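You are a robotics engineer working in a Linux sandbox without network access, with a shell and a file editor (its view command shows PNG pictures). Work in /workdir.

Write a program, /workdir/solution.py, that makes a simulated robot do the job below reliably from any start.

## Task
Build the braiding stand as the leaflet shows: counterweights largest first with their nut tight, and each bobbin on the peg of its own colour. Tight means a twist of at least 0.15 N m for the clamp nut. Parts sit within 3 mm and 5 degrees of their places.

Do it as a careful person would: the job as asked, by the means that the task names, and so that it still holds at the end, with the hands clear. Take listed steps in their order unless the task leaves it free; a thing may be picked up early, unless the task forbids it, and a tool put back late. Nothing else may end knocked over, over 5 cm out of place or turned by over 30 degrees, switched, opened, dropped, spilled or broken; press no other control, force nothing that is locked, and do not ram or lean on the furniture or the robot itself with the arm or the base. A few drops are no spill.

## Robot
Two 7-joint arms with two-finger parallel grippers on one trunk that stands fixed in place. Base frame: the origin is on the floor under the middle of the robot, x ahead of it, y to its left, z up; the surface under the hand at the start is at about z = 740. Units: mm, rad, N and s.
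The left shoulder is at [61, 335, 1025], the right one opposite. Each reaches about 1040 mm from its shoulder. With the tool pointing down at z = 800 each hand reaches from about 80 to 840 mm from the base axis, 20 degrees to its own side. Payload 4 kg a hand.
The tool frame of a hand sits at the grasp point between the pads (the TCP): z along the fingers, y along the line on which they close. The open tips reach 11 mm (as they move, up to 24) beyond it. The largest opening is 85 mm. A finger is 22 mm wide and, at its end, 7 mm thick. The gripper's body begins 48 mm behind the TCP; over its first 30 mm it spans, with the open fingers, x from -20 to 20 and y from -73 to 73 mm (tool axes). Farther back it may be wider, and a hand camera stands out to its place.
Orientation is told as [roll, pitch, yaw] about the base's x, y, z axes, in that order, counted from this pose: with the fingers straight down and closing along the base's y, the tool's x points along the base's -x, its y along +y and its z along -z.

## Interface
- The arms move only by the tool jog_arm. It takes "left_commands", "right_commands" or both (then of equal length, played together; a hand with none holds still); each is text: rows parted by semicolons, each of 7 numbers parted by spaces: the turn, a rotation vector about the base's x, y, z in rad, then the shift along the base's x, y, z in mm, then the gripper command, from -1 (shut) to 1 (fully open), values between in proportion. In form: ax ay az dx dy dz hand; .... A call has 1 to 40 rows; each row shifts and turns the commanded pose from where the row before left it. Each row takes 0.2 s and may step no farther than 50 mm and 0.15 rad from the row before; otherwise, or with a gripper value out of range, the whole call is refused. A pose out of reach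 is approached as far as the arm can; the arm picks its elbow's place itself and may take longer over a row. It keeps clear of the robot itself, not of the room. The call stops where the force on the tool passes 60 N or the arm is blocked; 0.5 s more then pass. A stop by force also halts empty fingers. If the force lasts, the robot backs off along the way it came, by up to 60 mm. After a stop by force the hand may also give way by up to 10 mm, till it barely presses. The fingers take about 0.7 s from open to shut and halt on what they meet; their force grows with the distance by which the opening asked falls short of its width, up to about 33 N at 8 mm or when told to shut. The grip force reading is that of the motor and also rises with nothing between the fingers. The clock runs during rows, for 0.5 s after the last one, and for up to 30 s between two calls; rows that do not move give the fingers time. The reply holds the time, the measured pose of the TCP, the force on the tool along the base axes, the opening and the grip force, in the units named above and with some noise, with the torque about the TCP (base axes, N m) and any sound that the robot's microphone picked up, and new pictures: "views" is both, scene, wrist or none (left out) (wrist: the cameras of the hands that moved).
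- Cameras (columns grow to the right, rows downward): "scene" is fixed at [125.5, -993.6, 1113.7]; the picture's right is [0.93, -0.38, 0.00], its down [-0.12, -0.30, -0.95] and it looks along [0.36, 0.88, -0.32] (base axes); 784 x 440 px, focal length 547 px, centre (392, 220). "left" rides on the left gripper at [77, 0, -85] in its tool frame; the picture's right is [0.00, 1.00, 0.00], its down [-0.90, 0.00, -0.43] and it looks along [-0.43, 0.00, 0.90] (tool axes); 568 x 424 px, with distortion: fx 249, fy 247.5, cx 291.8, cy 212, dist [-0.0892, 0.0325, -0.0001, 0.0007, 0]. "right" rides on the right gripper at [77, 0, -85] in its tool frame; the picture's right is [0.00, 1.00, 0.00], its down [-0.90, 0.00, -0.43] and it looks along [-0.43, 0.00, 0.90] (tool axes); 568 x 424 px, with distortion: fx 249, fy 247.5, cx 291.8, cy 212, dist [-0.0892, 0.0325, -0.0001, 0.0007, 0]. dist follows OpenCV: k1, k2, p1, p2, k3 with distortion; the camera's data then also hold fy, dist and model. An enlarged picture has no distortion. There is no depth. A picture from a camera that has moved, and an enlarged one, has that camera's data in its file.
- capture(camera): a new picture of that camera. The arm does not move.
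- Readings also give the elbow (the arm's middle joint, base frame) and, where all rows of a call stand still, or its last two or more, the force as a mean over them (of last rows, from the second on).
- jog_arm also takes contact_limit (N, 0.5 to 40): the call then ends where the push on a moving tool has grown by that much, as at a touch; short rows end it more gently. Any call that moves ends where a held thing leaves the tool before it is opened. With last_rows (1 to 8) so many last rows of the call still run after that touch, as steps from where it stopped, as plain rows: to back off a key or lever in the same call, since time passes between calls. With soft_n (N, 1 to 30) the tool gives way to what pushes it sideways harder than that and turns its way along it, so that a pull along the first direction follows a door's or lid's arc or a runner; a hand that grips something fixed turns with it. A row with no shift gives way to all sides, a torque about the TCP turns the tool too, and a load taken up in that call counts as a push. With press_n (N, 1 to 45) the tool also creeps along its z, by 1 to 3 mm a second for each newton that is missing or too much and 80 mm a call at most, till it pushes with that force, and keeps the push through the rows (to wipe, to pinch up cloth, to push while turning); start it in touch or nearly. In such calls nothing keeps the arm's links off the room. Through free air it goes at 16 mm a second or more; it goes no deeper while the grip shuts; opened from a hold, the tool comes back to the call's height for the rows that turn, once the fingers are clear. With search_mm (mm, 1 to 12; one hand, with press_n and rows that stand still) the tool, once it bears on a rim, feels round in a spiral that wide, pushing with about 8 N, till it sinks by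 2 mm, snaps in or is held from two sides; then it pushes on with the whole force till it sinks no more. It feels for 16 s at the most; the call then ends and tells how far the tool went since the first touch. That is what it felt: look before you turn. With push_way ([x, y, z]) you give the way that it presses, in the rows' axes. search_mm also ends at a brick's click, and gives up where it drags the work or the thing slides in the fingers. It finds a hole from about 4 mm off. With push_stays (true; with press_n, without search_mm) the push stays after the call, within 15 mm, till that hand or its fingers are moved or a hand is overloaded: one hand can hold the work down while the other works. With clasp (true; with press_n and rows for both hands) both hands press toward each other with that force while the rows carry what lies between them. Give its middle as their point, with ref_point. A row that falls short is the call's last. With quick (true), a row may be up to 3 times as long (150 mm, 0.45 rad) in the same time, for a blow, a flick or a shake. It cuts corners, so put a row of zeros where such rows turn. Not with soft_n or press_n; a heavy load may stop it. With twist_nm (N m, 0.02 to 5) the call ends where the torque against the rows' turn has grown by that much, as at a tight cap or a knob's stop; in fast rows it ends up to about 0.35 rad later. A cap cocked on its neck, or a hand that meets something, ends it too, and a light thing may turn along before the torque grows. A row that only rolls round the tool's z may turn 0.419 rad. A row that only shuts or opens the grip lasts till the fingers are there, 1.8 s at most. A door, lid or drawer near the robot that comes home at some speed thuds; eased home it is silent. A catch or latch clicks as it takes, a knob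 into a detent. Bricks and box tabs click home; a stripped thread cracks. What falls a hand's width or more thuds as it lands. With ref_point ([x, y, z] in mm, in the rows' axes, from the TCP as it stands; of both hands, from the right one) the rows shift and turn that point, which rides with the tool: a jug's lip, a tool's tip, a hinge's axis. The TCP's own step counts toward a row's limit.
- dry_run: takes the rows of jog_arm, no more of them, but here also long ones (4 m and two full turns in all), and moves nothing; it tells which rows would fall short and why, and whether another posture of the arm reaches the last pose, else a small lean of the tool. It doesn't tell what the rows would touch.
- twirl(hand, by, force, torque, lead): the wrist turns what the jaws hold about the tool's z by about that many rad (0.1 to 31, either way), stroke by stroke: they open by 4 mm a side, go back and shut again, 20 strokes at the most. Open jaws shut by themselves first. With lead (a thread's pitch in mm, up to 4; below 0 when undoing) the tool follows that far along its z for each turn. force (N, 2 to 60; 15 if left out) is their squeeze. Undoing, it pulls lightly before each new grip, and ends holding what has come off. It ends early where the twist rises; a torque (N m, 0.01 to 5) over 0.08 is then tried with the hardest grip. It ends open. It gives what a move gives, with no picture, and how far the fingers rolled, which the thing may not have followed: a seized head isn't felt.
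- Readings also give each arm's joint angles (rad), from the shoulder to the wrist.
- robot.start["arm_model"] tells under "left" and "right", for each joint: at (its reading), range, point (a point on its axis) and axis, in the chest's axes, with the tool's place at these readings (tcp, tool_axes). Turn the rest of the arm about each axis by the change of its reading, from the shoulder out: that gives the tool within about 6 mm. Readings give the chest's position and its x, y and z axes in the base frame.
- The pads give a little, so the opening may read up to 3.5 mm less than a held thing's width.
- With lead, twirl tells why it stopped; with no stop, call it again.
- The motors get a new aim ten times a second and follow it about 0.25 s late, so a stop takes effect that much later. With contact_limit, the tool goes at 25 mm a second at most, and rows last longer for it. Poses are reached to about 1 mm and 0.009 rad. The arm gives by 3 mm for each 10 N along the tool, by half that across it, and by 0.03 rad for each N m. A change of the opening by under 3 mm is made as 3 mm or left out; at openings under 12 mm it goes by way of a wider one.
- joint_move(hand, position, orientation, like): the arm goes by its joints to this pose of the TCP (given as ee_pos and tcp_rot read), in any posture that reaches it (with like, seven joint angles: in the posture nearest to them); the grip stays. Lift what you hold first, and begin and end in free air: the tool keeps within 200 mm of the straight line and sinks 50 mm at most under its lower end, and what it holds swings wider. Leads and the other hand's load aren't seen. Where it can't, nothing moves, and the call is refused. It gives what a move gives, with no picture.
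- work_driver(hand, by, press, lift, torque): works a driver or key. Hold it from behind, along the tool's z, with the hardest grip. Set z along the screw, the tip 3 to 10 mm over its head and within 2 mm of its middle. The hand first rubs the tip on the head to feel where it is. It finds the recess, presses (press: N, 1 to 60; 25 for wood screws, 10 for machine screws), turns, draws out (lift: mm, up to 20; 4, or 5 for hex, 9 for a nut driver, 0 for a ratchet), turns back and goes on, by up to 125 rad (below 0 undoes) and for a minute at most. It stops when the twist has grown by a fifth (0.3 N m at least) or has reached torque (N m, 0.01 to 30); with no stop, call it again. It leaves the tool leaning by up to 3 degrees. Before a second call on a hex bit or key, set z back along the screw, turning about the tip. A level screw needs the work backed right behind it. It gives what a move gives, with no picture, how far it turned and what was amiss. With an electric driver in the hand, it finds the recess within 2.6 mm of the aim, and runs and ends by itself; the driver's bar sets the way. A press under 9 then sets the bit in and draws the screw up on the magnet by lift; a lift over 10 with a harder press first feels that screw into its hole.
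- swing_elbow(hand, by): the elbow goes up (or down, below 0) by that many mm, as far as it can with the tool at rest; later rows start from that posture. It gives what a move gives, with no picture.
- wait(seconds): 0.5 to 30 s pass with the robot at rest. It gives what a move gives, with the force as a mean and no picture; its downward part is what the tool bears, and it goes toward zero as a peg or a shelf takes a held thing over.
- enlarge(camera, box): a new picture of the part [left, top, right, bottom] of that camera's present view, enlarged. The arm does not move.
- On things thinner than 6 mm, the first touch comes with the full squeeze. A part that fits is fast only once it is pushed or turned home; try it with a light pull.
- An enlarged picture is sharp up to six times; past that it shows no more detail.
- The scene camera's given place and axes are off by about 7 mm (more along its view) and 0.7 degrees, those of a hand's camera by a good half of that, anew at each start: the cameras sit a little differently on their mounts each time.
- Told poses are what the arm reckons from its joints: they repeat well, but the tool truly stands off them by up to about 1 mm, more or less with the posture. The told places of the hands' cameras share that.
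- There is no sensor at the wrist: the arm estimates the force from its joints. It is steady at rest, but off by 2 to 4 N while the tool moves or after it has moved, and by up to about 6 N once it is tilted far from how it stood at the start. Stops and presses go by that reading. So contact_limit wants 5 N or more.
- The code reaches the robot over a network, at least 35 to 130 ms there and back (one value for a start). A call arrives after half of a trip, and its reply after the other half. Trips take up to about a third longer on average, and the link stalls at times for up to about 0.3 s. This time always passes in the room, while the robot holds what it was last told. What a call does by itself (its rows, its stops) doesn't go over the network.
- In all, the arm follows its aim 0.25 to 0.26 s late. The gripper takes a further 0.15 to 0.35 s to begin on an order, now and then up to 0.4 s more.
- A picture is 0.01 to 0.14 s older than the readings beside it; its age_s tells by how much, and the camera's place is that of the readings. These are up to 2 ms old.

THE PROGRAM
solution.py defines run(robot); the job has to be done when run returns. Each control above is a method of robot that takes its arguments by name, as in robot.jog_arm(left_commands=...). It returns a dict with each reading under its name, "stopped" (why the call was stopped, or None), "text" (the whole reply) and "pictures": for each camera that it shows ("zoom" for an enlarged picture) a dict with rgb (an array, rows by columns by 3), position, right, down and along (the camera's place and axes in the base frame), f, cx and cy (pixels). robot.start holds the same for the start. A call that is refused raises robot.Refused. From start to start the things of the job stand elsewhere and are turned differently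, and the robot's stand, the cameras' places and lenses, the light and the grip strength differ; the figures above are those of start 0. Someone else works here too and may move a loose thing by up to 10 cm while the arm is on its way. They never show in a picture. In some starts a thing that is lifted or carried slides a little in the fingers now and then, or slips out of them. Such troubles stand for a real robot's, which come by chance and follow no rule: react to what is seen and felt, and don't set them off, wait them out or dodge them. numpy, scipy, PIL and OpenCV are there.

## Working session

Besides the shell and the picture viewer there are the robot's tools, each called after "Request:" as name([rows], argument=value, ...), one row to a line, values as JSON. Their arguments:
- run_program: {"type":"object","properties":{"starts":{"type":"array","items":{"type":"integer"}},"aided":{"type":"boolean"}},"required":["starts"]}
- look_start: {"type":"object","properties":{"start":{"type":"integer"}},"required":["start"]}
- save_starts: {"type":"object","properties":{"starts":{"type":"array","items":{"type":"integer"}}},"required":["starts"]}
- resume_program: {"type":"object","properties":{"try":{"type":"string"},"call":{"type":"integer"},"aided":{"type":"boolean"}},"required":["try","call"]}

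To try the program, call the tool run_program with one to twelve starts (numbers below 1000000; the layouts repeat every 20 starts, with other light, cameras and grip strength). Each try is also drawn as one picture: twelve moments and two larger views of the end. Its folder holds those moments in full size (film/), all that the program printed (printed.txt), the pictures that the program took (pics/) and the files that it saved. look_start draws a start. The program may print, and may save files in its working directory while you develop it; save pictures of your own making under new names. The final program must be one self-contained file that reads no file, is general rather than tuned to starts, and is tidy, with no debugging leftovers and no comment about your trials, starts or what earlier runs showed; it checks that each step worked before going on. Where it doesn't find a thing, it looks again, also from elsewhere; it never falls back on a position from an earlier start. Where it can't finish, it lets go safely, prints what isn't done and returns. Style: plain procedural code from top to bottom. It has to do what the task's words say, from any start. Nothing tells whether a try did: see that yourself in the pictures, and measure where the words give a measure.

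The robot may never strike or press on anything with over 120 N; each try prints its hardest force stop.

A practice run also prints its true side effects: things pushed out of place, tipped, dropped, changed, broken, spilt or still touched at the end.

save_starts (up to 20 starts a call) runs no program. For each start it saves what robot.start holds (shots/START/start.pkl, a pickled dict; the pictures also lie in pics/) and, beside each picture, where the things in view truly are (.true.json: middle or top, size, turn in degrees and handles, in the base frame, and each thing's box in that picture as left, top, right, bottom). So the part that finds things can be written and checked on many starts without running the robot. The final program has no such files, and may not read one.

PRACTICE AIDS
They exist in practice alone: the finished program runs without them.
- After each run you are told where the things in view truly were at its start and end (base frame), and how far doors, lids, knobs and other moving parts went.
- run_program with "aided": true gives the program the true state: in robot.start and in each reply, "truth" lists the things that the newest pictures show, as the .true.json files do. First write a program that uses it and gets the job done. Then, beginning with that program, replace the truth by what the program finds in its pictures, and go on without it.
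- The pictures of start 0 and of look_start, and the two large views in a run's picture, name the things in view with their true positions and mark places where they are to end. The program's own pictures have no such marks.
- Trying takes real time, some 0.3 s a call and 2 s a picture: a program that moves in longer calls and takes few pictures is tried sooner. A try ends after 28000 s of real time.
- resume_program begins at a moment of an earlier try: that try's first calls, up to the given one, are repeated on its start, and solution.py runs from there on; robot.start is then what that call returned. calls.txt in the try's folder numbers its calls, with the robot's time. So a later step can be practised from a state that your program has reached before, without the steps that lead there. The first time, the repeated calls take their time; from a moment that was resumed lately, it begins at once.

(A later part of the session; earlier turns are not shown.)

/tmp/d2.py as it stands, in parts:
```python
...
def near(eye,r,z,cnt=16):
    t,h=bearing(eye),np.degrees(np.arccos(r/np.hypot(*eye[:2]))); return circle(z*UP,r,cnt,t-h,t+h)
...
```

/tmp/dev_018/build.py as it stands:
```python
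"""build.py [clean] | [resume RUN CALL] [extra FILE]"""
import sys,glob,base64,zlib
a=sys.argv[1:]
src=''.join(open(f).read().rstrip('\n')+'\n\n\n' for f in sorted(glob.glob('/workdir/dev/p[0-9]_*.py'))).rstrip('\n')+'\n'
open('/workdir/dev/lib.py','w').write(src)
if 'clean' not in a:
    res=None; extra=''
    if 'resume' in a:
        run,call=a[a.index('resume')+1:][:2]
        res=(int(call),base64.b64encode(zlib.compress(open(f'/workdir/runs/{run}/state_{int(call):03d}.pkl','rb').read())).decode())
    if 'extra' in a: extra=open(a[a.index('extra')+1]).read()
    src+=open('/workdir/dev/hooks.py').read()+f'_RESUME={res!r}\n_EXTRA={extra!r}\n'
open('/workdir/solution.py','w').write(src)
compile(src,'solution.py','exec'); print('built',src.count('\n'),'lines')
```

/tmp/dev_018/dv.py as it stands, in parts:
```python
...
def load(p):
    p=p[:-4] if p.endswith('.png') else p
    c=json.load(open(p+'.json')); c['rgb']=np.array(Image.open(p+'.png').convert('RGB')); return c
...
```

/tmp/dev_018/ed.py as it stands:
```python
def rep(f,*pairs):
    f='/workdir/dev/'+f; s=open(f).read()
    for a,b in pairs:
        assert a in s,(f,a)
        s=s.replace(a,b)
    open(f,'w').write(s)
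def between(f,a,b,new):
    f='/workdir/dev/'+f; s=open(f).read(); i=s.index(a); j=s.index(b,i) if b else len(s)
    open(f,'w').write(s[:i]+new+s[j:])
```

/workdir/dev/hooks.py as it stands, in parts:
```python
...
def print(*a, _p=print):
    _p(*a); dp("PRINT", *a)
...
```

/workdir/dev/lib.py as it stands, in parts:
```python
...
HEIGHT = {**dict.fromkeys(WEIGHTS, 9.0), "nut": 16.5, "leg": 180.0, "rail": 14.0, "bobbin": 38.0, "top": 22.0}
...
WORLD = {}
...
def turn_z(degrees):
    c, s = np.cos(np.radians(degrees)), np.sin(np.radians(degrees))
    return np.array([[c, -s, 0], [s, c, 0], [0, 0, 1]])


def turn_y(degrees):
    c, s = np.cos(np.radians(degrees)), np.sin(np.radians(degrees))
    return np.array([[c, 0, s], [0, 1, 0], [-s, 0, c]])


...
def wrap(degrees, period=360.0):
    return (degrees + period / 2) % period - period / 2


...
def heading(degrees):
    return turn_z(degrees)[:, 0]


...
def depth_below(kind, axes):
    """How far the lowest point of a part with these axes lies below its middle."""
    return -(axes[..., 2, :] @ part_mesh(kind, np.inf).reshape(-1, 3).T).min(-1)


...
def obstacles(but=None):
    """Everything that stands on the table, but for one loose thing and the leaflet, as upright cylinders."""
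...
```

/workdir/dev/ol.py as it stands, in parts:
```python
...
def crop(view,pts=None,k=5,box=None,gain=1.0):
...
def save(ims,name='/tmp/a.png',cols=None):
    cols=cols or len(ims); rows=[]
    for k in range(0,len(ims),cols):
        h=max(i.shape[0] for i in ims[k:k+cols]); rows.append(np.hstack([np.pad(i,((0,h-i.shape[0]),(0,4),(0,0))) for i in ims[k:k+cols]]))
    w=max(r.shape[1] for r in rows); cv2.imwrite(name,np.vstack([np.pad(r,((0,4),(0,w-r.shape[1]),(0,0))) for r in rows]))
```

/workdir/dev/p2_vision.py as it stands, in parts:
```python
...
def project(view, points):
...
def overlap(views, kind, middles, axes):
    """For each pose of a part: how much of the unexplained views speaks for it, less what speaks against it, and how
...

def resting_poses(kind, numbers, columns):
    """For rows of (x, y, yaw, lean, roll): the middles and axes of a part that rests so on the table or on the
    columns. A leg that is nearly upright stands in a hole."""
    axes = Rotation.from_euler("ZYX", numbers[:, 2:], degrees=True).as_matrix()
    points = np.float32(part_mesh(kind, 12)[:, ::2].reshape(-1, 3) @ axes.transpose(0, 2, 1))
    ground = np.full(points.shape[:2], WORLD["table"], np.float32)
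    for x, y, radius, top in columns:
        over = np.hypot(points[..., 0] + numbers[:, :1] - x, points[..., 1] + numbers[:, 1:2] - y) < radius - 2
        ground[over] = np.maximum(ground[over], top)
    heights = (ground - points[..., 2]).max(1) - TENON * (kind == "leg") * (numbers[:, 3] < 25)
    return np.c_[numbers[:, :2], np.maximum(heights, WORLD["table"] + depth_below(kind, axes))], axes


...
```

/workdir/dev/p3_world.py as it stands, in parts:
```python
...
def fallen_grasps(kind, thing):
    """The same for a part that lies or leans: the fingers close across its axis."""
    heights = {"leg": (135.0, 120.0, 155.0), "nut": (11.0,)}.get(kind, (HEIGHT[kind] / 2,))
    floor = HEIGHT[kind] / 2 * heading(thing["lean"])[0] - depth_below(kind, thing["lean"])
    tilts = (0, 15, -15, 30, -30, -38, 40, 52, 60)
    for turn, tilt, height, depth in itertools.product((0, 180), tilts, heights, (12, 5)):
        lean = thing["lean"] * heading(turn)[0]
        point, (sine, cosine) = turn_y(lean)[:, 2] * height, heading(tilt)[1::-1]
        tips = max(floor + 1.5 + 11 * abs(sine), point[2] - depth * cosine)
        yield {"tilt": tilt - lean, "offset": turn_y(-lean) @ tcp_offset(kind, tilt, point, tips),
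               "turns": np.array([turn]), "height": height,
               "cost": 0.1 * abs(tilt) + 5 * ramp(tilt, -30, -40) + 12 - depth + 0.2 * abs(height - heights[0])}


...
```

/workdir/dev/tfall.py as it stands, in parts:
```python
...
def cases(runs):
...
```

```bash
cd /workdir; cat dev/p5_skills.py
```

```text
# ---------------------------------------------------------------- taking a part
def measure_loose(view, thing):
    """Measures an upright loose thing in a close picture; tells whether it is there."""
    kind = thing["kind"]
    turn = {"top": (90, 3), "nut": (15, 5), "rail": (6, 3)}.get(kind, (0, 1))
    reach = 16.5 if kind == "top" else 7.5
    stages = [([reach, reach, 0, 0, 0, 0], [1.5] * 6), ([1.5, 1.5, 0, 0, 0, turn[0]], [1.5] * 5 + [turn[1]]),
              ([1, 1, 0, 0, 0, turn[0] and 2], [0.5] * 5 + [1])]
    lean = 1.0 if kind == "leg" else 0.03
    foot, axes, on_edge = fit_part(view, kind, thing["at"], turn_z(thing["yaw"]), stages, [3, 3, 0.03, lean, lean, 5])
    if on_edge < 0.55:
        return False
    middle = foot + (165 if kind == "leg" else 0) * axes[:, 2]
    thing.update(at=np.array([*middle[:2], thing["at"][2]]), yaw=bearing(axes[:, 0]))
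    return True


def approach(robot, job):
    """Brings a hand over the part and measures it there, again if it has moved; returns the plan and the part."""
    for _ in range(6):
        plan, thing = plan_step(job, loose_parts(robot, job))
        hand = plan["hand"]
        view = look_from(robot, hand, raised(plan["pick"], LOOK_HEIGHT), [plan["pick"]])
        if WORLD["last seen"] is None or thing["votes"][job["label"]] > 0.1:
            WORLD["last seen"] = thing["at"]
        note_sightings(view)
        if not any(other is thing and step["label"] == job["label"] for step, other in share_out()):
            continue
        if thing["lean"]:
            return plan, thing
        if not measure_loose(view, thing) and not thing.get("fallen"):
            forget(thing)
            seek_fallen(robot, job, view)
            continue
        plan = plan_move(thing, plan["goal"], [hand])
        if plan and (abs(plan["pick"] - pose_now(hand)) < [25, 25, np.inf, 25, 9]).all():
            return plan, thing
    raise Trouble(f"the {job['name']} is not where it seemed to be")


def line_up(robot, hand, point, place, tolerance):
    """Shifts the tool till a point that rides with it is at a place, correcting what the joints leave over."""
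    for gain in (1, 0.8, 0.6, 0.6, 0.5):
        position, axes = tool_now(hand)
        miss = place - position - axes @ point
        if np.hypot(*miss[:2]) < tolerance and abs(miss[2]) < 1.2:
            return
        if shift(robot, hand, gain * miss)["stopped"]:
            raise Trouble(f"the {hand} hand is blocked")


def check_colour(view, job, thing):
    """Makes sure, from close by, that the bobbin between the fingers has the colour that the step asks for."""
    votes = thread_votes(view, thing["at"])
    colour = max(votes, key=votes.get)
    if votes[colour] > 2 * votes[job["label"]] + 10:
        WORLD["loose"].append({**thing, "votes": {colour: 5.0}})
        raise Trouble(f"the bobbin that looked {job['label']} is {colour}")


def grip(robot, job, plan, thing):
    """Brings the open fingers down round the part and shuts them on it."""
    hand, kind, pose, grasp = plan["hand"], job["kind"], plan["pick"], plan["grasp"]
    ARM[hand]["gap"] = open_gap(kind)
    over = 2 * RADIUS[kind] + 8 if thing["lean"] else HEIGHT[kind] - grasp["height"] + 28
    above = raised(pose, min(LOOK_HEIGHT, over))
    move(robot, hand, [above], step=25.0)
    line_up(robot, hand, np.zeros(3), above[:3], 0.8)
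    rule_out(job["label"])
    forget(thing)
    move(robot, hand, [pose], step=5.0, contact_limit=10)
    gap = set_gap(robot, hand, 0.0, "wrist")
    if not -4.5 < gap - grip_width(kind) < 3:
        raise Trouble(f"the fingers shut to {gap:.1f} mm on the {job['name']}")
    view = picture_of(WORLD["reply"], hand)
    if kind == "bobbin" and not thing["lean"]:
        check_colour(view, job, thing)
    ARM[hand]["held"] = {**grip_on(thing, *tool_now(hand)), "height": grasp["height"]}
    ARM[hand]["held"]["foot"][1] = -grasp["offset"][1]
    if not thing["lean"]:
        learn_grip(view)


def pick_up(robot, job):
    """Grips the part for a step and lifts it; returns the plan for it."""
    plan, thing = approach(robot, job)
    grip(robot, job, plan, thing)
    move(robot, plan["hand"], [raised(plan["pick"], lift_height(job["kind"]))], step=8.0)
    return plan


# ---------------------------------------------------------------- the part in the fingers
def held_part(hand):
    position, axes = tool_now(hand)
    held = ARM[hand]["held"]
    return held["kind"], position + axes @ held["foot"], axes @ held["axes"]


def fit_held(view, foot, axes, stages=(([0] * 6, [1] * 6),), free=True):
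    """Fits the held part's outline in a picture; the guess and the result are in the tool's frame."""
    held, (position, tool) = ARM[view["hand"]]["held"], view["tool"]
    kind, give = held["kind"], 5 if free else 0.03
    spread = [5, 2, give, give, give, 3] if kind == "top" else [5, 1, give, 0.1, give, 1 if kind == "rail" else 10]
    stages = [([0] * 5 + [15], [1] * 5 + [3])] * (kind == "nut") + list(stages)
    foot, axes, on_edge = fit_part(view, kind, position + tool @ foot, tool @ axes, stages, spread, held["height"])
    return (foot - position) @ tool, tool.T @ axes, on_edge


def learn_grip(view):
    """Notes where the part sits in the fingers, and how it looks there, while it still stands where it stood."""
    held = ARM[view["hand"]]["held"]
    turn = {"top": 4.5, "rail": 3}.get(held["kind"], 0)
    stages = [([3, 0, 0, 0, 0, turn], [0.5] * 5 + [1.5])]
    foot, axes, on_edge = fit_held(view, held["foot"], held["axes"], stages, False)
    if on_edge > 0.45:
        held.update(foot=foot, axes=axes)
    held["looks"] = fit_held(view, held["foot"], held["axes"])


def looks_the_same(view):
    """Whether the held part shows in a picture as it did before."""
    held = ARM[view["hand"]]["held"]
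    if held["looks"] is None:
        return False
    before, now = held["looks"], fit_held(view, *held["looks"][:2])
    turn = np.degrees(Rotation.from_matrix(now[1] @ before[1].T).as_rotvec())
    first, second = [foot + held["height"] * axes[:, 2] - CAMERA_AT for foot, axes, _ in (before, now)]
    across = np.linalg.norm(np.cross(second, first)) / np.linalg.norm(first)
    return now[2] > before[2] - 0.2 and across < 0.6 and abs(turn[1]) < (1.2 if held["kind"] == "leg" else 3)


def slid_pose(view, swings):
    """Of all places to which the held part may have slid, with one of these swings, the one that lies best on edges."""
    held, (position, tool) = ARM[view["hand"]]["held"], view["tool"]
    pivot = held["foot"] + held["height"] * held["axes"][:, 2]
    sight = (pivot - CAMERA_AT) * [1, 0, 1] / np.linalg.norm((pivot - CAMERA_AT)[::2])
    shifts = np.array([across * np.cross(sight, [0, 1, 0]) + along * sight
                       for across in np.arange(-36, 36, 0.8) for along in np.arange(-36, 36, 3)])
    drop, ahead = -shifts @ tool[2], shifts @ np.cross(tool[2], [0, 1, 0])
    shifts, options = shifts[(drop > -8) & (drop < SLACK[held["kind"]] + 8) & (abs(ahead) < 14)], []
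    for swing in swings:
        axes = turn_y(swing) @ held["axes"]
        feet = pivot + shifts - held["height"] * axes[:, 2]
        points, tangents = part_outline(held["kind"], (CAMERA_AT - feet.mean(0)) @ axes)
        merits = edge_strength(view, position + (feet[:, None] + points @ axes.T) @ tool.T, tangents @ axes.T @ tool.T)
        options.append((merits.max(), feet[merits.argmax()], axes))
    return max(options, key=lambda option: option[0])[1:]


def measure_held(view):
    """Brings the part's place in the fingers up to date; tells whether its outline is plain to see there."""
    if looks_the_same(view):
        return True
    held = ARM[view["hand"]]["held"]
    scale = 0.2 if held["kind"] == "leg" else 1.0
    stages = [([0.5, 0, 1, 0, 1.5 * scale, 0], [0.5] * 4 + [0.5 * scale] * 2)]
    options = [(fit_held(view, held["foot"], held["axes"], stages), 0.05)]
    for swings in np.arange(-48, 49, 3).reshape(-1, 3):
        options.append((fit_held(view, *slid_pose(view, swings * scale), stages), -0.003 * abs(swings[1])))
    fit, _ = max(options, key=lambda option: option[0][2] + option[1])
    plain = fit[2] > (0.55 if fit is options[0][0] or held["kind"] == "leg" else 0.75)
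    if fit[2] > 0.45:
        held.update(foot=fit[0], axes=fit[1], looks=fit if plain else None)
    return plain


def holding_pose(hand, goal, near):
    """The roomiest pose of the tool, with a yaw near the given one, that has the held part at the goal."""
    held = ARM[hand]["held"]
    tilt = np.degrees(np.arctan2(held["axes"][0, 2], -held["axes"][2, 2]))
    yaws = near + np.arange(-240, 241, 2.5)
    if goal["lean"] or goal["seated"] and held["kind"] in ("rail", "top"):
        spin = 0 if goal["lean"] else bearing(tool_axes(0, tilt) @ held["axes"][:, 0])
        yaws = near + wrap(goal["yaw"] - spin - near, 180) + np.array([-180, 0, 180])
    tilts = tilt + goal["lean"] * np.cos(np.radians(yaws - goal["yaw"]))
    poses = np.c_[np.zeros((len(yaws), 3)), yaws, tilts.clip(LEAST_TILT, MOST_TILT)]
    poses[:, :3] = goal["at"] - all_axes(poses) @ held["foot"]
    costs = pose_costs(hand, goal, poses, hover_height(goal), obstacles())
    costs += 0.3 * abs(yaws - near) + 3 * abs(tilts - poses[:, 4])
    return poses[costs.argmin()] if np.isfinite(costs.min()) else None


def bring_over(robot, job, hand, goal, near):
    """Carries the held part to above a goal and looks at it there; returns the picture."""
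    pose = holding_pose(hand, goal, near)
    if pose is None:
        raise Trouble(f"the {hand} hand has no room to put the {job['name']} down")
    return look_from(robot, hand, raised(pose, hover_height(goal)), [pose])


# ---------------------------------------------------------------- putting a part in its place
def lower(robot, hand, level):
    """Lowers the held part toward a level till it meets something; returns how far above the level its foot ends."""
    shift(robot, hand, (level - 7 - held_part(hand)[1][2]) * UP, 3.0, contact_limit=7)
    return held_part(hand)[1][2] - level


def insert(robot, hand, job, pose, offset):
    """Lines the held part up over its seat and slides it down; tells whether it went in."""
    held, seat, entry = ARM[hand]["held"], seat_of(job), job["entry"]
    allowed = {"nut": entry - 3.0, "leg": 6.5, "bobbin": 4.0, "rail": 4.0}.get(job["kind"], 2.5)
    move(robot, hand, [raised(pose, entry + 7)], step=10.0)
    line_up(robot, hand, held["foot"], seat["at"] + turn_z(pose[3]) @ [*offset, entry + 4], 0.35)
    left = lower(robot, hand, seat["at"][2])
    for width in (2, 3):
        if allowed < left < entry - 4 and job["kind"] != "leg":
            play(robot, hand, [np.zeros(6)] * 2, press_n=8, search_mm=width, push_way=[0, 0, -1])
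            left = lower(robot, hand, seat["at"][2])
    if left > allowed and abs(left - entry) < 7:
        # The touch tells the part's height in the fingers, which the camera cannot tell along its line of sight.
        sight = held["foot"] - CAMERA_AT
        held["foot"] = held["foot"] + sight * (entry - left) / (tool_now(hand)[1] @ sight)[2]
    if left > allowed:
        shift(robot, hand, (entry + 10 - left) * UP, 8.0)
    return left <= allowed


def let_go(robot, hand, gap, rise):
    """Opens the fingers a little and draws the hand up; returns the picture from there."""
    ARM[hand]["held"], WORLD["last seen"] = None, tool_now(hand)[0]
    set_gap(robot, hand, gap)
    return picture_of(move(robot, hand, [raised(pose_now(hand), rise)], step=15.0, rest=2, views="wrist"), hand)


def tighten(robot, hand, job):
    """Runs the nut down its thread till it is tight on the weights."""
    ARM[hand]["held"] = None
    for _ in range(6):
        reply = noted(robot.twirl(hand=hand, by=31, force=15, torque=0.25, lead=1.0))
        job["turned"] += reply["fingers rolled"]
        if reply["stopped"]:
            break
    if "torque asked for" not in str(reply["stopped"]):
        raise Trouble(f"the nut does not get tight: {reply['stopped']}")
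    if job["turned"] < 0.6 * NUT_RUN:
        noted(robot.twirl(hand=hand, by=-job["turned"] - 3, force=15, lead=-1.0))
        job["turned"] = 0.0
        raise Trouble("the nut binds before it is down on the weights")


def is_seated(view, job, height=0.0):
    """Whether a picture shows the part on its seat, or this much above it."""
    seat, view = seat_of(job), copy_of(view)
    for part in WORLD["built"]:
        points = on_base(*part["seat"]) + part_points(part["kind"]) @ axes_of(seat).T
        points = points[points[:, 2] > seat["at"][2] + HEIGHT[job["kind"]] - 1]
        if len(points):
            hide(view, points, 0)
    stages = [([1.5, 1.5, 0, 0, 0, 15 * (job["kind"] == "nut")], [0.75] * 5 + [3])]
    foot, _, on_edge = fit_part(view, job["kind"], seat["at"] + height * UP, axes_of(seat), stages,
                                [2, 2, 0.03, 0.5, 0.5, 3])
    if job["kind"] == "nut" and share_at(view, "black", circle(foot + HEIGHT["nut"] * UP, 8, 16)[0])[0] < 0.4:
        return False
    return on_edge > (0.42 if job["kind"] == "rail" else 0.58) and apart(foot, seat["at"]) < 2.5


def leave_seated(robot, hand, job):
    """Tightens the part if it is the nut, lets go of it and checks that it sits on its seat."""
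    if job["kind"] == "nut":
        tighten(robot, hand, job)
    rise = {"leg": 60, "top": 45, "rail": 45}.get(job["kind"], max(job["entry"], 35) + HOVER)
    if not is_seated(let_go(robot, hand, open_gap(job["kind"], job["kind"] != "nut"), rise), job):
        raise Trouble(f"the {job['name']} does not show on its seat")


def put_in(robot, job, hand, near):
    """Takes the held part to its seat and leaves it there. It is looked at anew before each try."""
    leg = job["kind"] == "leg"
    offsets = [(0, 0), (0, 0), (1, 0), (-1, 0), (0, 1), (0, -1), (2, 0), (-2, 0), (1, 1), (-1, -1), (1, -1), (-1, 1)]
    for offset in np.array(offsets[:12 if leg else 6]) * (1.1 if leg else 1.7):
        view = bring_over(robot, job, hand, seat_of(job), near)
        if not measure_held(view):
            raise Trouble(f"the {job['name']} has slid askew in the fingers")
        if not refit_base(view, held_part(hand)):
            raise Trouble("the base is not where it was")
        pose = holding_pose(hand, seat_of(job), pose_now(hand)[3])
        if pose is None or abs(pose - pose_now(hand))[3:].max() > (40 if leg else 10):
            raise Trouble(f"the {job['name']} has swung round in the fingers")
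        near = pose[3]
        if abs(pose - pose_now(hand))[3:].max() > 3:
            travel(robot, hand, raised(pose, job["entry"] + HOVER))
        if insert(robot, hand, job, pose, offset):
            return leave_seated(robot, hand, job)
    raise Trouble(f"the {job['name']} does not go in")


def set_down(robot, job, hand, goal, near):
    """Stands or lays the held part on the table. A leg that the hand cannot turn level turns between the pads."""
    measure_held(bring_over(robot, job, hand, goal, near))
    pose = holding_pose(hand, goal, pose_now(hand)[3])
    if pose is not None:
        travel(robot, hand, raised(pose, goal["entry"]))
    position, axes = tool_now(hand)
    lowest = (position + hand_points(grip_width(job["kind"]), 12) @ axes.T)[:, 2].min()
    shift(robot, hand, (WORLD["table"] - 3 - lowest) * UP, 4.0, contact_limit=20 if goal["lean"] else 7)
    kind, foot, axes = held_part(hand)
    let_go(robot, hand, open_gap(kind), LOOK_HEIGHT)
    if not goal["lean"]:
        WORLD["loose"].append({**goal, "at": np.array([*foot[:2], WORLD["table"]]), "yaw": bearing(axes[:, 0]),
                               "score": 1.0, "sharpness": 0.0, "votes": {job["label"]: 2.0}, "set down": True})


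# ---------------------------------------------------------------- after a mishap
def free_hand(robot, job, hand):
    """Sets down what a hand holds, or opens it, and draws it up out of the things."""
    if ARM[hand]["held"] is None:
        if pose_now(hand)[2] < WORLD["table"] + 240:
            set_gap(robot, hand, max(open_gap(job["kind"], True), WORLD["reply"][hand + "_finger_gap"]))
            shift(robot, hand, 50 * UP, 15.0)
        return
    kind, foot, _ = held_part(hand)
    seat, columns = seat_of(job), obstacles()
    level = seat["at"][2] + job["entry"] if apart(foot, seat["at"]) < 40 else WORLD["table"] + 15
    shift(robot, hand, max(level + HOVER - foot[2], 0) * UP, 8.0)
    for lean, yaw in [(90.0, yaw) for yaw in (180.0, 120.0, 240.0)] if kind == "leg" else [(0.0, 0.0)]:
        for goal in table_goals(kind, lean, yaw, columns):
            pose = holding_pose(hand, goal, pose_now(hand)[3])
            if pose is not None and plan_route(hand, pose_now(hand), raised(pose, hover_height(goal)),
                                               grip_width(kind), ARM[hand]["held"], columns):
                return set_down(robot, job, hand, goal, pose[3])
    raise Trouble(f"there is no place to set the {job['name']} down")


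def find_base_again(robot):
    """Looks for the base round its old place, and then all over the table."""
    views = []
    for spot in [None, None] + [(hand, survey_pose(hand, *spot)) for spot in SURVEY_SPOTS for hand in SIDE]:
        views.append(look_from(robot, *(spot or best_look(WORLD["base"][:3], 380, views))))
        before, WORLD["base"] = WORLD["base"], find_base(views)
        if WORLD["base"] is not None and refit_base(views[-1], spans=(12, 8, 5, 2.5)):
            return
        WORLD["base"] = before
    raise Trouble("the base is not in sight")


def is_done_after_all(robot, job):
    """Checks where the base stands, and whether the part has come to its seat; a nut on the rod is tightened."""
    seat = seat_of(job)
    view = look_from(robot, *best_look(seat["at"] + HEIGHT[job["kind"]] * UP, 180))
    if not refit_base(view):
        find_base_again(robot)
        view = look_from(robot, *best_look(seat_of(job)["at"] + HEIGHT[job["kind"]] * UP, 180))
    if job["kind"] != "nut":
        return is_seated(view, job)
    nut = {**seat_of(job), "at": seat_of(job)["at"] + 3 * UP}
    plan = any(is_seated(view, job, height) for height in (0.0, 3.0, 6.0)) and plan_move(nut, seat_of(job))
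    if plan:
        look_from(robot, plan["hand"], raised(plan["pick"], LOOK_HEIGHT), [plan["pick"]])
        grip(robot, job, plan, nut)
        leave_seated(robot, plan["hand"], job)
    return bool(plan)


# ---------------------------------------------------------------- the job
def begin(robot):
    """Gets to know the table; tells whether that worked."""
    WORLD.update({"reply": robot.start, "table": TABLE, "jobs": list_jobs(), "built": []})
    for _ in range(3):
        WORLD.update(base=None, leaflet=None, loose=[])
        for hand in SIDE:
            ARM[hand] = {"mount": np.zeros(6), "calibrated": False, "gap": 85.0, "held": None, "missed": []}
        try:
            survey(robot)
            return True
        except (Trouble, robot.Refused) as trouble:
            print(f"Looking round: {trouble}")
    return False


def do_step(robot, job):
    """Brings one part to its seat, going on after mishaps; tells whether it got there."""
    began, upset = WORLD["reply"]["t"], False
    WORLD.update({"last seen": None, "searched": []})
    for _ in range(14):
        try:
            if upset:
                for hand in SIDE:
                    free_hand(robot, job, hand)
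                if is_done_after_all(robot, job):
                    return True
            if WORLD["reply"]["t"] > began + 1000:
                break
            upset, plan = False, pick_up(robot, job)
            if plan["goal"]["seated"]:
                put_in(robot, job, plan["hand"], plan["put"][3])
                return True
            set_down(robot, job, plan["hand"], plan["goal"], plan["put"][3])
        except (Trouble, robot.Refused) as trouble:
            print(f"{job['name']}: {trouble}")
            upset = True
    return False


def stand_clear(robot):
    """Lowers and lets go of anything that is still held, and takes both hands away from the work."""
    for hand in sorted(SIDE, key=lambda hand: abs(pose_now(hand)[1])):
        try:
            if ARM[hand]["held"] is not None:
                lower(robot, hand, WORLD["table"])
                let_go(robot, hand, open_gap(ARM[hand]["held"]["kind"]), LOOK_HEIGHT)
            park(robot, hand)
        except (Trouble, robot.Refused) as trouble:
            print(f"Standing clear: {trouble}")


def run(robot):
    if begin(robot):
        while WORLD["jobs"] and do_step(robot, WORLD["jobs"][0]):
            WORLD["built"].append(WORLD["jobs"].pop(0))
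        stand_clear(robot)
    names = [job["name"] for job in WORLD["jobs"]]
    print("Not done: " + ", ".join(names) if names else "The braiding stand is built.")
```

```bash
cd /workdir; cat dev/ed.py; cat dev/hooks.py; cat dev/ol.py; cat dev/sh.sh; python3 - <<'E'
import pickle,glob
L=pickle.load(open('/workdir/runs/020_start42/log.pkl','rb'))
print(type(L), len(L))
for c in (L.values() if isinstance(L,dict) else L):
    r=c if isinstance(c,dict) else c[-1]
    if isinstance(r,dict) and 'rolled' in str(r.get('text','')): print([k for k in r], r['text'][-400:])
E
```

```text
def rep(f,*pairs):
    f='/workdir/dev/'+f; s=open(f).read()
    for a,b in pairs:
        assert a in s,(f,a)
        s=s.replace(a,b)
    open(f,'w').write(s)
def between(f,a,b,new):
    f='/workdir/dev/'+f; s=open(f).read(); i=s.index(a); j=s.index(b,i) if b else len(s)
    open(f,'w').write(s[:i]+new+s[j:])


# ================================================================ DEV HOOKS
import pickle, traceback, time, base64, zlib, os, sys
np.set_printoptions(precision=1, suppress=True, linewidth=220)
_LOG, _N, _T = [], [0], {}
_TXT = open("dev.txt", "w"); _p0 = print
def dp(*a):
    _p0(f"[{_N[0]} t{WORLD.get('reply', {}).get('t', 0):.0f}]", *a, file=_TXT, flush=True)
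class _Robot:
    def __init__(s, r): s._r, s.start, s.Refused = r, r.start, r.Refused
    def __getattr__(s, name):
        def f(**k):
            _N[0] += 1
            r = getattr(s._r, name)(**k)
            h = k.get("hand") or ("left" if "left_commands" in k else "right")
            opts = {a: b for a, b in k.items() if "commands" not in a and a not in ("views", "like", "position", "orientation")}
            if h + "_ee_pos" in r:
                dp("   ", name, h[0], len(k.get(h + "_commands", "").split(";")), opts or "", np.array(r[h + "_ee_pos"]), "F", np.array(r[h + "_wrist_force"]), "gap", r[h + "_finger_gap"], "q", np.array(r[h + "_joint angles"]), (r["stopped"] or "").split("; the commanded")[0].replace("the force on the tool changed by as much as was asked", "TOUCH"))
            extra = [l for l in r["text"].split("\n") if l and not l.startswith(("t:", "left_", "right_", "chest", "truth", "stopped")) and "joints allow" not in l]
            if extra and (name != "dry_run" or any("fall short" in a for a in r)) and (name != "jog_arm" or r["stopped"] or k.get("views") == "none"): dp("      text:", " | ".join(extra)[:600])
            rec = {a: b for a, b in r.items() if a != "pictures"}
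            rec["pictures"] = {a: {**b, "rgb": np.asarray(b["rgb"], np.uint8)} for a, b in r.get("pictures", {}).items()}
            if rec["pictures"]: _LOG.append((_N[0], name, rec))
            for t in r.get("truth", []) or []: _T[t["name"], tuple(t["centre"])] = t
            return r
        return f
def _wrap(name, after=None, before=None):
    g = globals(); f = g[name]
    def w(*a, **k):
        if before: before(*a, **k)
        t0 = time.process_time(); r = f(*a, **k)
        if after: after(r, time.process_time() - t0, *a, **k)
        return r
    g[name] = w
def _draw(view, outline, tag):
    im = np.asarray(view["reply"]["pictures"][view["hand"]]["rgb"], np.uint8)[..., ::-1].copy()
    im[view["free"] == 0] = im[view["free"] == 0] // 2 + np.array([50, 0, 0], np.uint8)
    px = project(view, outline); k = 2
    lo = np.clip(px.min(0) - 50, 0, [500, 380]).astype(int); hi = np.clip(px.max(0) + 50, lo + 20, [568, 424]).astype(int)
    k = int(np.clip(560 / (hi - lo).max(), 1, 4))
    im = cv2.resize(im[lo[1]:hi[1], lo[0]:hi[0]], None, fx=k, fy=k, interpolation=cv2.INTER_CUBIC)
    for p in (px - lo + 0.5) * k - 0.5:
        if abs(p).max() < 4000: cv2.circle(im, (int(p[0] * 16), int(p[1] * 16)), 12, (255, 0, 255), -1, cv2.LINE_AA, 4)
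    cv2.imwrite(f"fit_{_N[0]:03d}_{tag}.jpg", im, [1, 92])
def _after_fit(r, dt, view, kind, foot, axes, *a):
    fr = turn_z(bearing(view["tool"][1][:, 1]) - 90)
    dp("fit", kind, "foot", r[0], "d", (r[0] - foot) @ fr, "rot", np.degrees(Rotation.from_matrix(r[1] @ axes.T).as_rotvec()) @ fr, "edge %.2f cpu %.1f" % (r[2], dt))
    _draw(view, r[0] + part_outline(kind, (view["origin"] - r[0]) @ r[1])[0] @ r[1].T, kind.replace(" ", ""))
_wrap("fit_part", _after_fit)
_B = [None]
_wrap("refit_base", lambda r, dt, view, *a, **k: dp("base", r, np.round(WORLD["base"], 2).tolist(), "d", np.round(WORLD["base"] - _B[0], 2).tolist()), lambda *a, **k: _B.__setitem__(0, WORLD["base"].copy()))
_wrap("calibrate", lambda r, dt, h, v: dp("calibrate", h, WORLD["base"], ARM[h]["mount"]))
_wrap("plan_step", lambda r, dt, job, th: dp("plan", job["name"], r[0]["hand"], r[0]["grasp"]["tilt"], r[0]["grasp"]["offset"], r[0]["pick"], r[0]["put"], "cost %.0f" % r[0]["cost"], "" if r[0]["goal"]["seated"] else "RELAY", "cpu %.1f" % dt))
_wrap("route_to", lambda r, dt, h, g: (len(r) > 1 or dt > 1) and dp("route", len(r), np.array(r)[:, 2], "cpu %.1f" % dt))
_H = [None]
def _near_truth(v, mid, reach=30):
    ts = sorted(v["reply"].get("truth") or [], key=lambda t: np.linalg.norm(t["centre"] - mid))
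    return ts[0] if ts and np.linalg.norm(ts[0]["centre"] - mid) < reach else None
def _held_truth(r, dt, v):
    kind, foot, axes = held_part(v["hand"]); h = ARM[v["hand"]]["held"]
    mid = foot + axes[:, 2] * HEIGHT[kind] / 2; t = _near_truth(v, mid)
    fr = turn_z(bearing(v["tool"][1][:, 1]) - 90)
    dp("held", r, *(("SLID", h["foot"] - _H[0]) if abs(h["foot"] - _H[0]).max() > 0 else ()), "lean %.1f" % np.degrees(np.arccos(min(1, axes[2, 2]))), *(("TRUE d", (t["centre"] - mid) @ fr, "tilt", t.get("tilt")) if t else ()), "cpu %.1f" % dt)
_wrap("measure_held", _held_truth, lambda v: _H.__setitem__(0, ARM[v["hand"]]["held"]["foot"].copy()))
_wrap("stray_places", lambda r, dt, v, job: dp("stray", np.array(r).round().tolist()))
_wrap("best_look", lambda r, dt, p, *a: dp("look at", p, r[0], r[1]))
def _fallen(r, dt, views, kind, near, columns):
    mid = r["at"] + axes_of(r)[:, 2] * HEIGHT[kind] / 2; t = _near_truth(views[-1], mid, 60)
    dp("FALLEN", kind, "mid", mid, "yaw %.0f lean %.0f score %.2f cpu %.1f" % (r["yaw"], r["lean"], r["score"], dt), *(("TRUE d", t["centre"] - mid, t["name"], "tilt", t.get("tilt")) if t else ()))
    for k, v in enumerate(views): _draw(v, mid + facets(kind)[0] @ axes_of(r).T, f"fallen{k}")
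_wrap("fit_fallen", _fallen)
_wrap("falls_short", lambda r, dt, *a: r and dp("WOULD FALL SHORT"))
_wrap("lower", lambda r, dt, robot, h, l: dp("lowered, left %.1f" % r, "foot off", (held_part(h)[1] - seat_of(WORLD["jobs"][0])["at"]) @ turn_z(pose_now(h)[3])))
_wrap("is_seated", lambda r, dt, v, j, *a: dp("seated", j["name"], r))
def print(*a, _p=print):
    _p(*a); dp("PRINT", *a)
def _state():
    return pickle.dumps(({k: v for k, v in WORLD.items() if k != "reply"}, ARM))
def _ckpt(robot, job):
    dp("==== STEP", job["name"]); open(f"state_{_N[0]:03d}.pkl", "wb").write(_state())
_wrap("pick_up", None, _ckpt)
_wrap("survey", lambda r, dt, robot: dp("survey cpu %.0f" % dt, WORLD["leaflet"], "edge", WORLD["edge"], [(j["label"], *np.round(t["at"][:2]).astype(int).tolist(), round(float(t["votes"][j["label"]]), 1)) for j, t in share_out()], len(WORLD["loose"])))
_run = run
def run(robot):
    robot = _Robot(robot)
    try:
        if _RESUME:
            _N[0], blob = _RESUME
            w, a = pickle.loads(zlib.decompress(base64.b64decode(blob))); WORLD.update(w, reply=robot.start); ARM.update(a)
            globals()["begin"] = lambda robot: True
        globals()["_START"] = robot.start; exec(_EXTRA, globals())
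        _run(robot)
    except BaseException as e:
        dp(traceback.format_exc()); print("EXC", repr(e)[:200])
    finally:
        dp("END calls", _N[0], "cpu %.0f" % time.process_time())
        pickle.dump(_LOG, open("log.pkl", "wb")); open("state_end.pkl", "wb").write(_state())
import pickle,glob,sys,time
exec(open('/workdir/dev/lib.py').read())
np.set_printoptions(precision=2,suppress=True,linewidth=200)
def load_run(run,state='end'):
    w,a=pickle.load(open(f'/workdir/runs/{run}/state_{state}.pkl','rb')); WORLD.clear(); WORLD.update(w); ARM.update(a)
    WORLD.setdefault('edge',200); WORLD.setdefault('searched',[]); [ARM[h].setdefault('missed',[]) for h in ARM]
    return {n:r for n,_,r in pickle.load(open(f'/workdir/runs/{run}/log.pkl','rb'))}
def view_of(r):
    h=[k for k in r['pictures'] if k in SIDE][0]; WORLD['reply']=r
    return make_view(r,h,r['pictures'][h])
def crop(view,pts=None,k=5,box=None,gain=1.0):
    im=np.asarray(view['reply']['pictures'][view['hand']]['rgb'],np.uint8)[...,::-1].copy()
    im=(255*(im/255.)**gain).astype(np.uint8)
    px=project(view,pts) if pts is not None else np.zeros((0,2))
    lo,hi=(np.array(box[:2]),np.array(box[2:])) if box else (np.maximum(px.min(0)-15,0).astype(int),(px.max(0)+15).astype(int))
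    im=cv2.resize(im[lo[1]:hi[1],lo[0]:hi[0]],None,fx=k,fy=k,interpolation=cv2.INTER_CUBIC)
    for p in (px-lo+0.5)*k-0.5:
        if abs(p).max()<4000: cv2.circle(im,(int(p[0]*16),int(p[1]*16)),14,(255,0,255),-1,cv2.LINE_AA,4)
    return im
def save(ims,name='/tmp/a.png',cols=None):
    cols=cols or len(ims); rows=[]
    for k in range(0,len(ims),cols):
        h=max(i.shape[0] for i in ims[k:k+cols]); rows.append(np.hstack([np.pad(i,((0,h-i.shape[0]),(0,4),(0,0))) for i in ims[k:k+cols]]))
    w=max(r.shape[1] for r in rows); cv2.imwrite(name,np.vstack([np.pad(r,((0,4),(0,w-r.shape[1]),(0,0))) for r in rows]))
#!/bin/bash
# sh.sh RUN FROM TO : compact log
awk -v a=$2 -v b=$3 '{n=substr($1,2)+0} n>=a && n<=b' /workdir/runs/$1/dev.txt | sed -E 's/ q \[[^]]*\]//; s/ +/ /g; s/\[ /[/g; s/ cpu [0-9.]+//; s/jog_arm/j/; s/stopped in row/row/; s/\((left|right) hand\)//; s/; the commanded.*//; s/contact_limit/cl/; s/ t[0-9]+\]/]/' | grep -v -E "^\[[0-9]+\] j . 1 " | cut -c1-${4:-170}
<class 'list'> 105
```

```bash
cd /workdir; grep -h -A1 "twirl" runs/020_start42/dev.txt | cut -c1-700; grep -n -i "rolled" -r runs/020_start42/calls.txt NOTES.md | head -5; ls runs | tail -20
```

```text
[136 t286]     twirl r 1 {'hand': 'right', 'by': 31, 'force': 15, 'torque': 0.25, 'lead': 1.0} [581.4 -93.  831.7] F [ 1.  -0.2  0.8] gap 38.7 q [ 0.8  0.9  0.7  1.3 -0.6  1.1 -2.9] 
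[136 t286]       text: fingers rolled: 14.486 | strokes: 6
[137 t348]     twirl r 1 {'hand': 'right', 'by': 31, 'force': 15, 'torque': 0.25, 'lead': 1.0} [582.  -93.  829.5] F [ 0.5 -1.7  1.5] gap 38.7 q [ 0.8  0.9  0.7  1.3 -0.6  1.1 -2.9] 
[137 t348]       text: fingers rolled: 12.566 | strokes: 5
[138 t408]     twirl r 1 {'hand': 'right', 'by': 31, 'force': 15, 'torque': 0.25, 'lead': 1.0} [580.9 -93.6 827.2] F [-0.1 -1.   0.7] gap 39.7 q [ 0.4  0.8 -0.   1.3  0.   1.  -0.3] the twist at the wrist rose to the torque asked for
[138 t408]       text: fingers rolled: 10.926 | strokes: 7
019_start50
019_start51
019_start52
019_start56
020_start42
020_start44
020_start45
020_start51
020_start54
020_start55
020_start57
020_start58
021_start0
021_start1
021_start13
021_start2
021_start3
021_start6
021_start8
021_start9
```

```bash
cd /workdir; ls runs/021_start0 | head -8; ls /tmp/dev_0*; grep -n -A32 "^def match_shape" /tmp/dev_018/p2_vision.py
```

```text
calls.txt
dev.txt
film
film.png
fit_027_leg.jpg
fit_030_leg.jpg
fit_034_leg.jpg
fit_042_leg.jpg
build.py
collect.py
dv.py
ed.py
hooks.py
lib.py
lib0.py
ol.py
p1_const.py
p2_vision.py
p3_world.py
p4_motion.py
p5_skills.py
tcal.py
tdet.py
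tplan.py
```

```bash
cd /workdir; cat > /tmp/e.py <<'E'
exec(open('/workdir/dev/ed.py').read())
between('p2_vision.py','def resting_poses',None,'''def fallen_poses(kind, numbers):
    """For rows of (x, y, root of the height of its lowest point, yaw, lean, roll): a part's middles and axes."""
    axes = Rotation.from_euler("ZYX", numbers[:, 3:], degrees=True).as_matrix()
    return np.c_[numbers[:, :2], WORLD["table"] + numbers[:, 2] ** 2 + depth_below(kind, axes)], axes


def match_shape(views, kind, low, high):
    """The pose within these bounds that covers the part best in the views, and how well (up to 1). What is found
    first is also tried turned over."""
    def merits(numbers):
        return overlap(views, kind, *fallen_poses(kind, numbers))

    def evolved(starts):
        return differential_evolution(lambda numbers: -merits(numbers.T)[0], list(zip(low, high)), init=starts,
                                      maxiter=50, tol=0, polish=False, seed=0, vectorized=True, updating="deferred").x

    chance = np.random.default_rng(0)
    trials = chance.uniform(low, high, (8, 500, 6))
    merit, covered = np.hstack([merits(batch) for batch in trials])
    best = evolved(trials.reshape(-1, 6)[np.argsort(-merit - 0.7 * covered)[:70]])
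    turned = [[*best[:3], wrap(best[3] + 180), 180 - best[4], 0]]
    turned = [[*best[:2], 0, best[3], 0, roll] for roll in (0, 90)] if kind == "rail" else turned
    options = np.array([evolved(chance.normal(start, [4, 4, 0.7, 8, 8, 8], (30, 6)).clip(low, high))
                        for start in [best, *turned]])
    merit, covered = merits(options)
    chosen = (merit * (1 - 0.006 * options[:, 2])).argmax()
    return options[chosen], merit[chosen] / (covered[chosen] + 0.001)


def fit_fallen(views, kind, near, columns):
    """The part as a loose thing, from unexplained views of a place near which it lies."""
    reach, most_lean = {"leg": (70, 140), "nut": (25, 180), "bobbin": (30, 100)}.get(kind, (40, 55))
    tops = columns[np.linalg.norm(columns[:, :2] - near[:2], axis=1) < columns[:, 2] + reach, 3]
    highest, most_roll = np.clip(max([*tops - WORLD["table"], 0]), 1, 110), 95 if kind == "rail" else 0.01
    numbers, score = match_shape(views, kind, [*(near[:2] - reach), 0, -200, 0, -most_roll],
                                 [*(near[:2] + reach), np.sqrt(highest), 200, most_lean, most_roll])
    (middle,), _ = fallen_poses(kind, numbers[None])
    yaw, lean, roll = numbers[3], numbers[4], abs(numbers[5])
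    lean = lean if lean > (2.5 if kind == "leg" else 7) or 10 < roll < 60 else 0.0
    if kind == "bobbin" and lean > 80 and heading(yaw) @ middle > 0:
        yaw, lean = yaw + 180, 180 - lean
    axis = turn_z(yaw) @ turn_y(lean)[:, 2]
    foot = middle - HEIGHT[kind] / 2 * axis
    if kind == "leg" and lean < 25:
        foot += axis * min(WORLD["table"] + 8 - foot[2], 0) / axis[2]
    for level in (WORLD["table"], WORLD["base"][2]):
        foot[2] = level if not lean and abs(foot[2] - level) < 4 else foot[2]
    return {"kind": kind, "at": foot, "yaw": yaw, "lean": lean, "on edge": roll > 60, "score": score}
''')
rep('p3_world.py',('depth_below(kind, thing["lean"])','depth_below(kind, turn_y(thing["lean"]))'))
E
python3 /tmp/e.py; python3 dev/build.py; (python3 dev/tfall.py 021_start0 021_start1 021_start2 021_start3 > /tmp/f1.txt &  python3 dev/tfall.py 021_start6 021_start8 021_start9 021_start13 > /tmp/f2.txt; wait); cat /tmp/f1.txt /tmp/f2.txt
```

```text
built 2032 lines
_start0 64 leg old yaw 185 lean 99 score 0.96 | yaw 185 lean 99 (99) score 0.96 [-0.  -1.6 -1.7]  2s
_start0 129 leg old yaw 80 lean 82 score 0.92 | yaw 80 lean 82 (83) score 0.92 [ 0.3  1.1 -1.2]  2s
_start0 157 leg old yaw 81 lean 80 score 0.96 | yaw 81 lean 80 (83) score 0.96 [ 0.4 -0.2 -4.4]  2s
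_start0 233 rail old yaw 168 lean 0 score 0.55 | yaw -10 lean 0 (90) score 0.86 [ 0.4 -5.3 -7.4] EDGE 2s
_start0 236 rail old yaw 166 lean 0 score 0.37 | yaw -14 lean 0 (90) score 0.89 [ 1.9 -0.9  6. ]  2s
_start0 245 rail old yaw 166 lean 0 score 0.38 | yaw -196 lean 0 (90) score 0.64 [-4.3  3.7 -7.4] EDGE 2s
_start0 248 rail old yaw -191 lean 0 score 0.45 | yaw -16 lean 0 (90) score 0.55 [-11.1   1.6  -0.1] EDGE 1s
_start0 263 rail old yaw -195 lean 0 score 0.38 | yaw -20 lean 0 (90) score 0.84 [-5.1 -4.5 -9.6] EDGE 1s
_start0 266 rail old yaw -198 lean 0 score 0.44 | yaw -16 lean 0 (90) score 0.48 [-8.1  0.  -3.1] EDGE 1s
_start0 278 rail old yaw -15 lean 0 score 0.36 | yaw -195 lean 16 (90) score 0.78 [ -1.1  -6.5 -14.6] EDGE 2s
_start0 281 rail old yaw -199 lean 0 score 0.43 | yaw -16 lean 0 (90) score 0.50 [-8.9  1.2 -4.3] EDGE 1s
_start0 293 rail old yaw -15 lean 0 score 0.36 | yaw -21 lean 0 (90) score 0.74 [-7.7 -3.2 -6.4] EDGE 1s
_start0 296 rail old yaw -198 lean 0 score 0.45 | yaw -14 lean 0 (90) score 0.46 [-9.5  1.1 -2.3] EDGE 1s
_start1 46 leg old yaw 94 lean 86 score 0.90 | yaw 94 lean 86 (86) score 0.90 [ 0.5 -1.  -2.5]  2s
_start1 97 leg old yaw -120 lean 90 score 0.96 | yaw -120 lean 89 (90) score 0.96 [ 0.1 -0.1 -1.9]  1s
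_start1 155 leg old yaw 115 lean 89 score 0.91 | yaw 115 lean 90 (90) score 0.91 [-0.2  0.3 -2.2]  1s
_start1 216 leg old yaw -66 lean 101 score 0.79 | yaw 115 lean 76 (77) score 0.96 [-1.1  1.7 -1.2]  1s
_start1 236 leg old yaw 115 lean 76 score 0.94 | yaw 115 lean 76 (77) score 0.94 [ 0.1 -0.6 -1.2]  2s
_start2 49 leg old yaw 110 lean 91 score 0.92 | yaw 110 lean 91 (90) score 0.92 [ 0.9 -1.  -1.6]  1s
_start2 105 leg old yaw -1 lean 88 score 0.69 | yaw -181 lean 91 (90) score 0.81 [-1.1  0.8 -0.7]  2s
_start3 129 leg old yaw 105 lean 91 score 0.90 | yaw 105 lean 90 (90) score 0.90 [ 0.8 -0.3 -0.2]  2s
_start3 166 leg old yaw -63 lean 90 score 0.77 | yaw 118 lean 89 (90) score 0.97 [-1.4  1.6 -1. ]  2s
_start3 186 leg old yaw 114 lean 90 score 0.94 | yaw 114 lean 91 (90) score 0.94 [ 0.3 -1.2 -1. ]  1s
_start6 63 leg old yaw -66 lean 95 score 0.78 | yaw 115 lean 83 (84) score 0.96 [-0.8  1.5 -0.5]  2s
_start6 120 leg old yaw -67 lean 97 score 0.75 | yaw 114 lean 83 (84) score 0.95 [-0.2  0.2 -1.2]  2s
_start6 184 leg old yaw 113 lean 83 score 0.95 | yaw 113 lean 83 (84) score 0.95 [-0.1  0.6 -0.7]  1s
_start6 210 leg old yaw 0 lean 91 score 0.74 | yaw 180 lean 89 (90) score 0.95 [-0.7  0.5 -0.9]  2s
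_start6 234 leg old yaw -180 lean 90 score 0.94 | yaw -180 lean 90 (90) score 0.94 [-0.4  0.  -0.3]  2s
_start6 261 leg old yaw 182 lean 90 score 0.95 | yaw -178 lean 90 (90) score 0.95 [-1.2 -0.  -0.8]  2s
_start6 352 leg old yaw 82 lean 0 score 0.70 | yaw 150 lean 16 (14) score 0.99 [-12.7  11.    0.5]  2s
_start6 400 leg old yaw -132 lean 0 score 0.66 | yaw 26 lean 14 (16) score 0.91 [ 3.1 -2.1 -0.2]  2s
_start6 422 leg old yaw -17 lean 92 score 0.83 | yaw -17 lean 92 (90) score 0.83 [-0.8  0.8 -2.6]  2s
_start6 447 leg old yaw -180 lean 90 score 0.97 | yaw -180 lean 90 (90) score 0.97 [-1.3 -0.6 -0.4]  2s
_start8 48 leg old yaw 155 lean 95 score 0.96 | yaw 155 lean 94 (96) score 0.96 [ 0.4  0.3 -3.4]  2s
_start8 124 leg old yaw 88 lean 91 score 0.95 | yaw 88 lean 91 (90) score 0.95 [ 0.2  0.1 -0.4]  2s
_start8 171 leg old yaw -60 lean 83 score 0.66 | yaw -59 lean 92 (90) score 0.93 [ 1.7 -2.1 -6.1]  2s
_start9 48 leg old yaw 113 lean 86 score 0.89 | yaw 113 lean 86 (87) score 0.89 [ 1.7 -1.7  1. ]  2s
_start9 79 leg old yaw -121 lean 76 score 0.79 | yaw 59 lean 104 (102) score 0.95 [ 0.1  0.9 -3. ]  2s
_start9 119 leg old yaw 59 lean 104 score 0.95 | yaw 59 lean 104 (102) score 0.95 [ 0.3  0.7 -3.1]  2s
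_start9 145 leg old yaw 180 lean 90 score 0.95 | yaw 180 lean 90 (90) score 0.95 [-1.3  0.2 -0.4]  1s
_start9 183 leg old yaw 133 lean 89 score 0.92 | yaw 132 lean 89 (90) score 0.92 [ 0.8 -0.6 -0.4]  2s
_start9 245 leg old yaw 136 lean 88 score 0.92 | yaw 136 lean 88 (90) score 0.92 [-2.   1.3 -0.2]  2s
start13 77 leg old yaw 85 lean 73 score 0.94 | yaw 85 lean 73 (72) score 0.94 [ 0.7 -2.3 -0.3]  2s
start13 217 leg old yaw -59 lean 90 score 0.74 | yaw 120 lean 90 (90) score 0.92 [-0.2 -0.2 -1.1]  1s
start13 226 leg old yaw -195 lean 90 score 0.97 | yaw -195 lean 90 (90) score 0.97 [-1.1 -0.3 -0.1]  2s
start13 250 leg old yaw 121 lean 90 score 0.93 | yaw 121 lean 90 (90) score 0.93 [-0.2 -0.1 -0.6]  2s
start13 302 leg old yaw 121 lean 90 score 0.91 | yaw 121 lean 90 (90) score 0.91 [-0.7 -0.2 -1.4]  1s
start13 340 leg old yaw -101 lean 89 score 0.70 | yaw 78 lean 93 (90) score 0.86 [-0.5 -1.7 -1.3]  2s
start13 360 leg old yaw 79 lean 91 score 0.95 | yaw 79 lean 91 (90) score 0.95 [-0.8 -0.2 -0.2]  2s
```

```bash
cd /workdir; cat > /tmp/t.py <<'E'
exec(open('/workdir/dev/tfall.py').read().split("if __name__")[0])
ims=[]
for run,n,job,views,look,true,tilt,l in cases(['021_start0']):
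    if n in (233,236,245):
        r=fit_fallen(views,job['kind'],look,obstacles()); print(n,true,r)
        for v in views:
            pts=true+np.array([[x,y,z] for x in (-50,50) for y in (-30,30) for z in (-13,13)])
            px=project(v,pts); lo=np.maximum(px.min(0)-10,0).astype(int); hi=(px.max(0)+10).astype(int)
            ims.append(crop(v,None,2,(*lo,*hi)))
            e=v['evidence'][lo[1]:hi[1],lo[0]:hi[0],1]; ims.append(cv2.resize(np.dstack([np.uint8((e+1)*127)]*3),None,fx=2,fy=2))
save(ims,cols=4)
E
python3 /tmp/t.py
```

```text
233 [ 431. -317.  753.] {'kind': 'rail', 'at': array([ 430.65, -311.73,  753.37]), 'yaw': np.float64(-9.711453384372204), 'lean': 0.0, 'on edge': np.True_, 'score': np.float64(0.8583509956934416)}
236 [ 431. -317.  753.] {'kind': 'rail', 'at': array([ 429.14, -316.05,  740.  ]), 'yaw': np.float64(-13.928672424800915), 'lean': 0.0, 'on edge': np.False_, 'score': np.float64(0.8866826396779994)}
245 [ 431. -317.  753.] {'kind': 'rail', 'at': array([ 435.31, -320.66,  753.42]), 'yaw': np.float64(-195.70267433274583), 'lean': 0.0, 'on edge': np.True_, 'score': np.float64(0.6444197750636613)}
```

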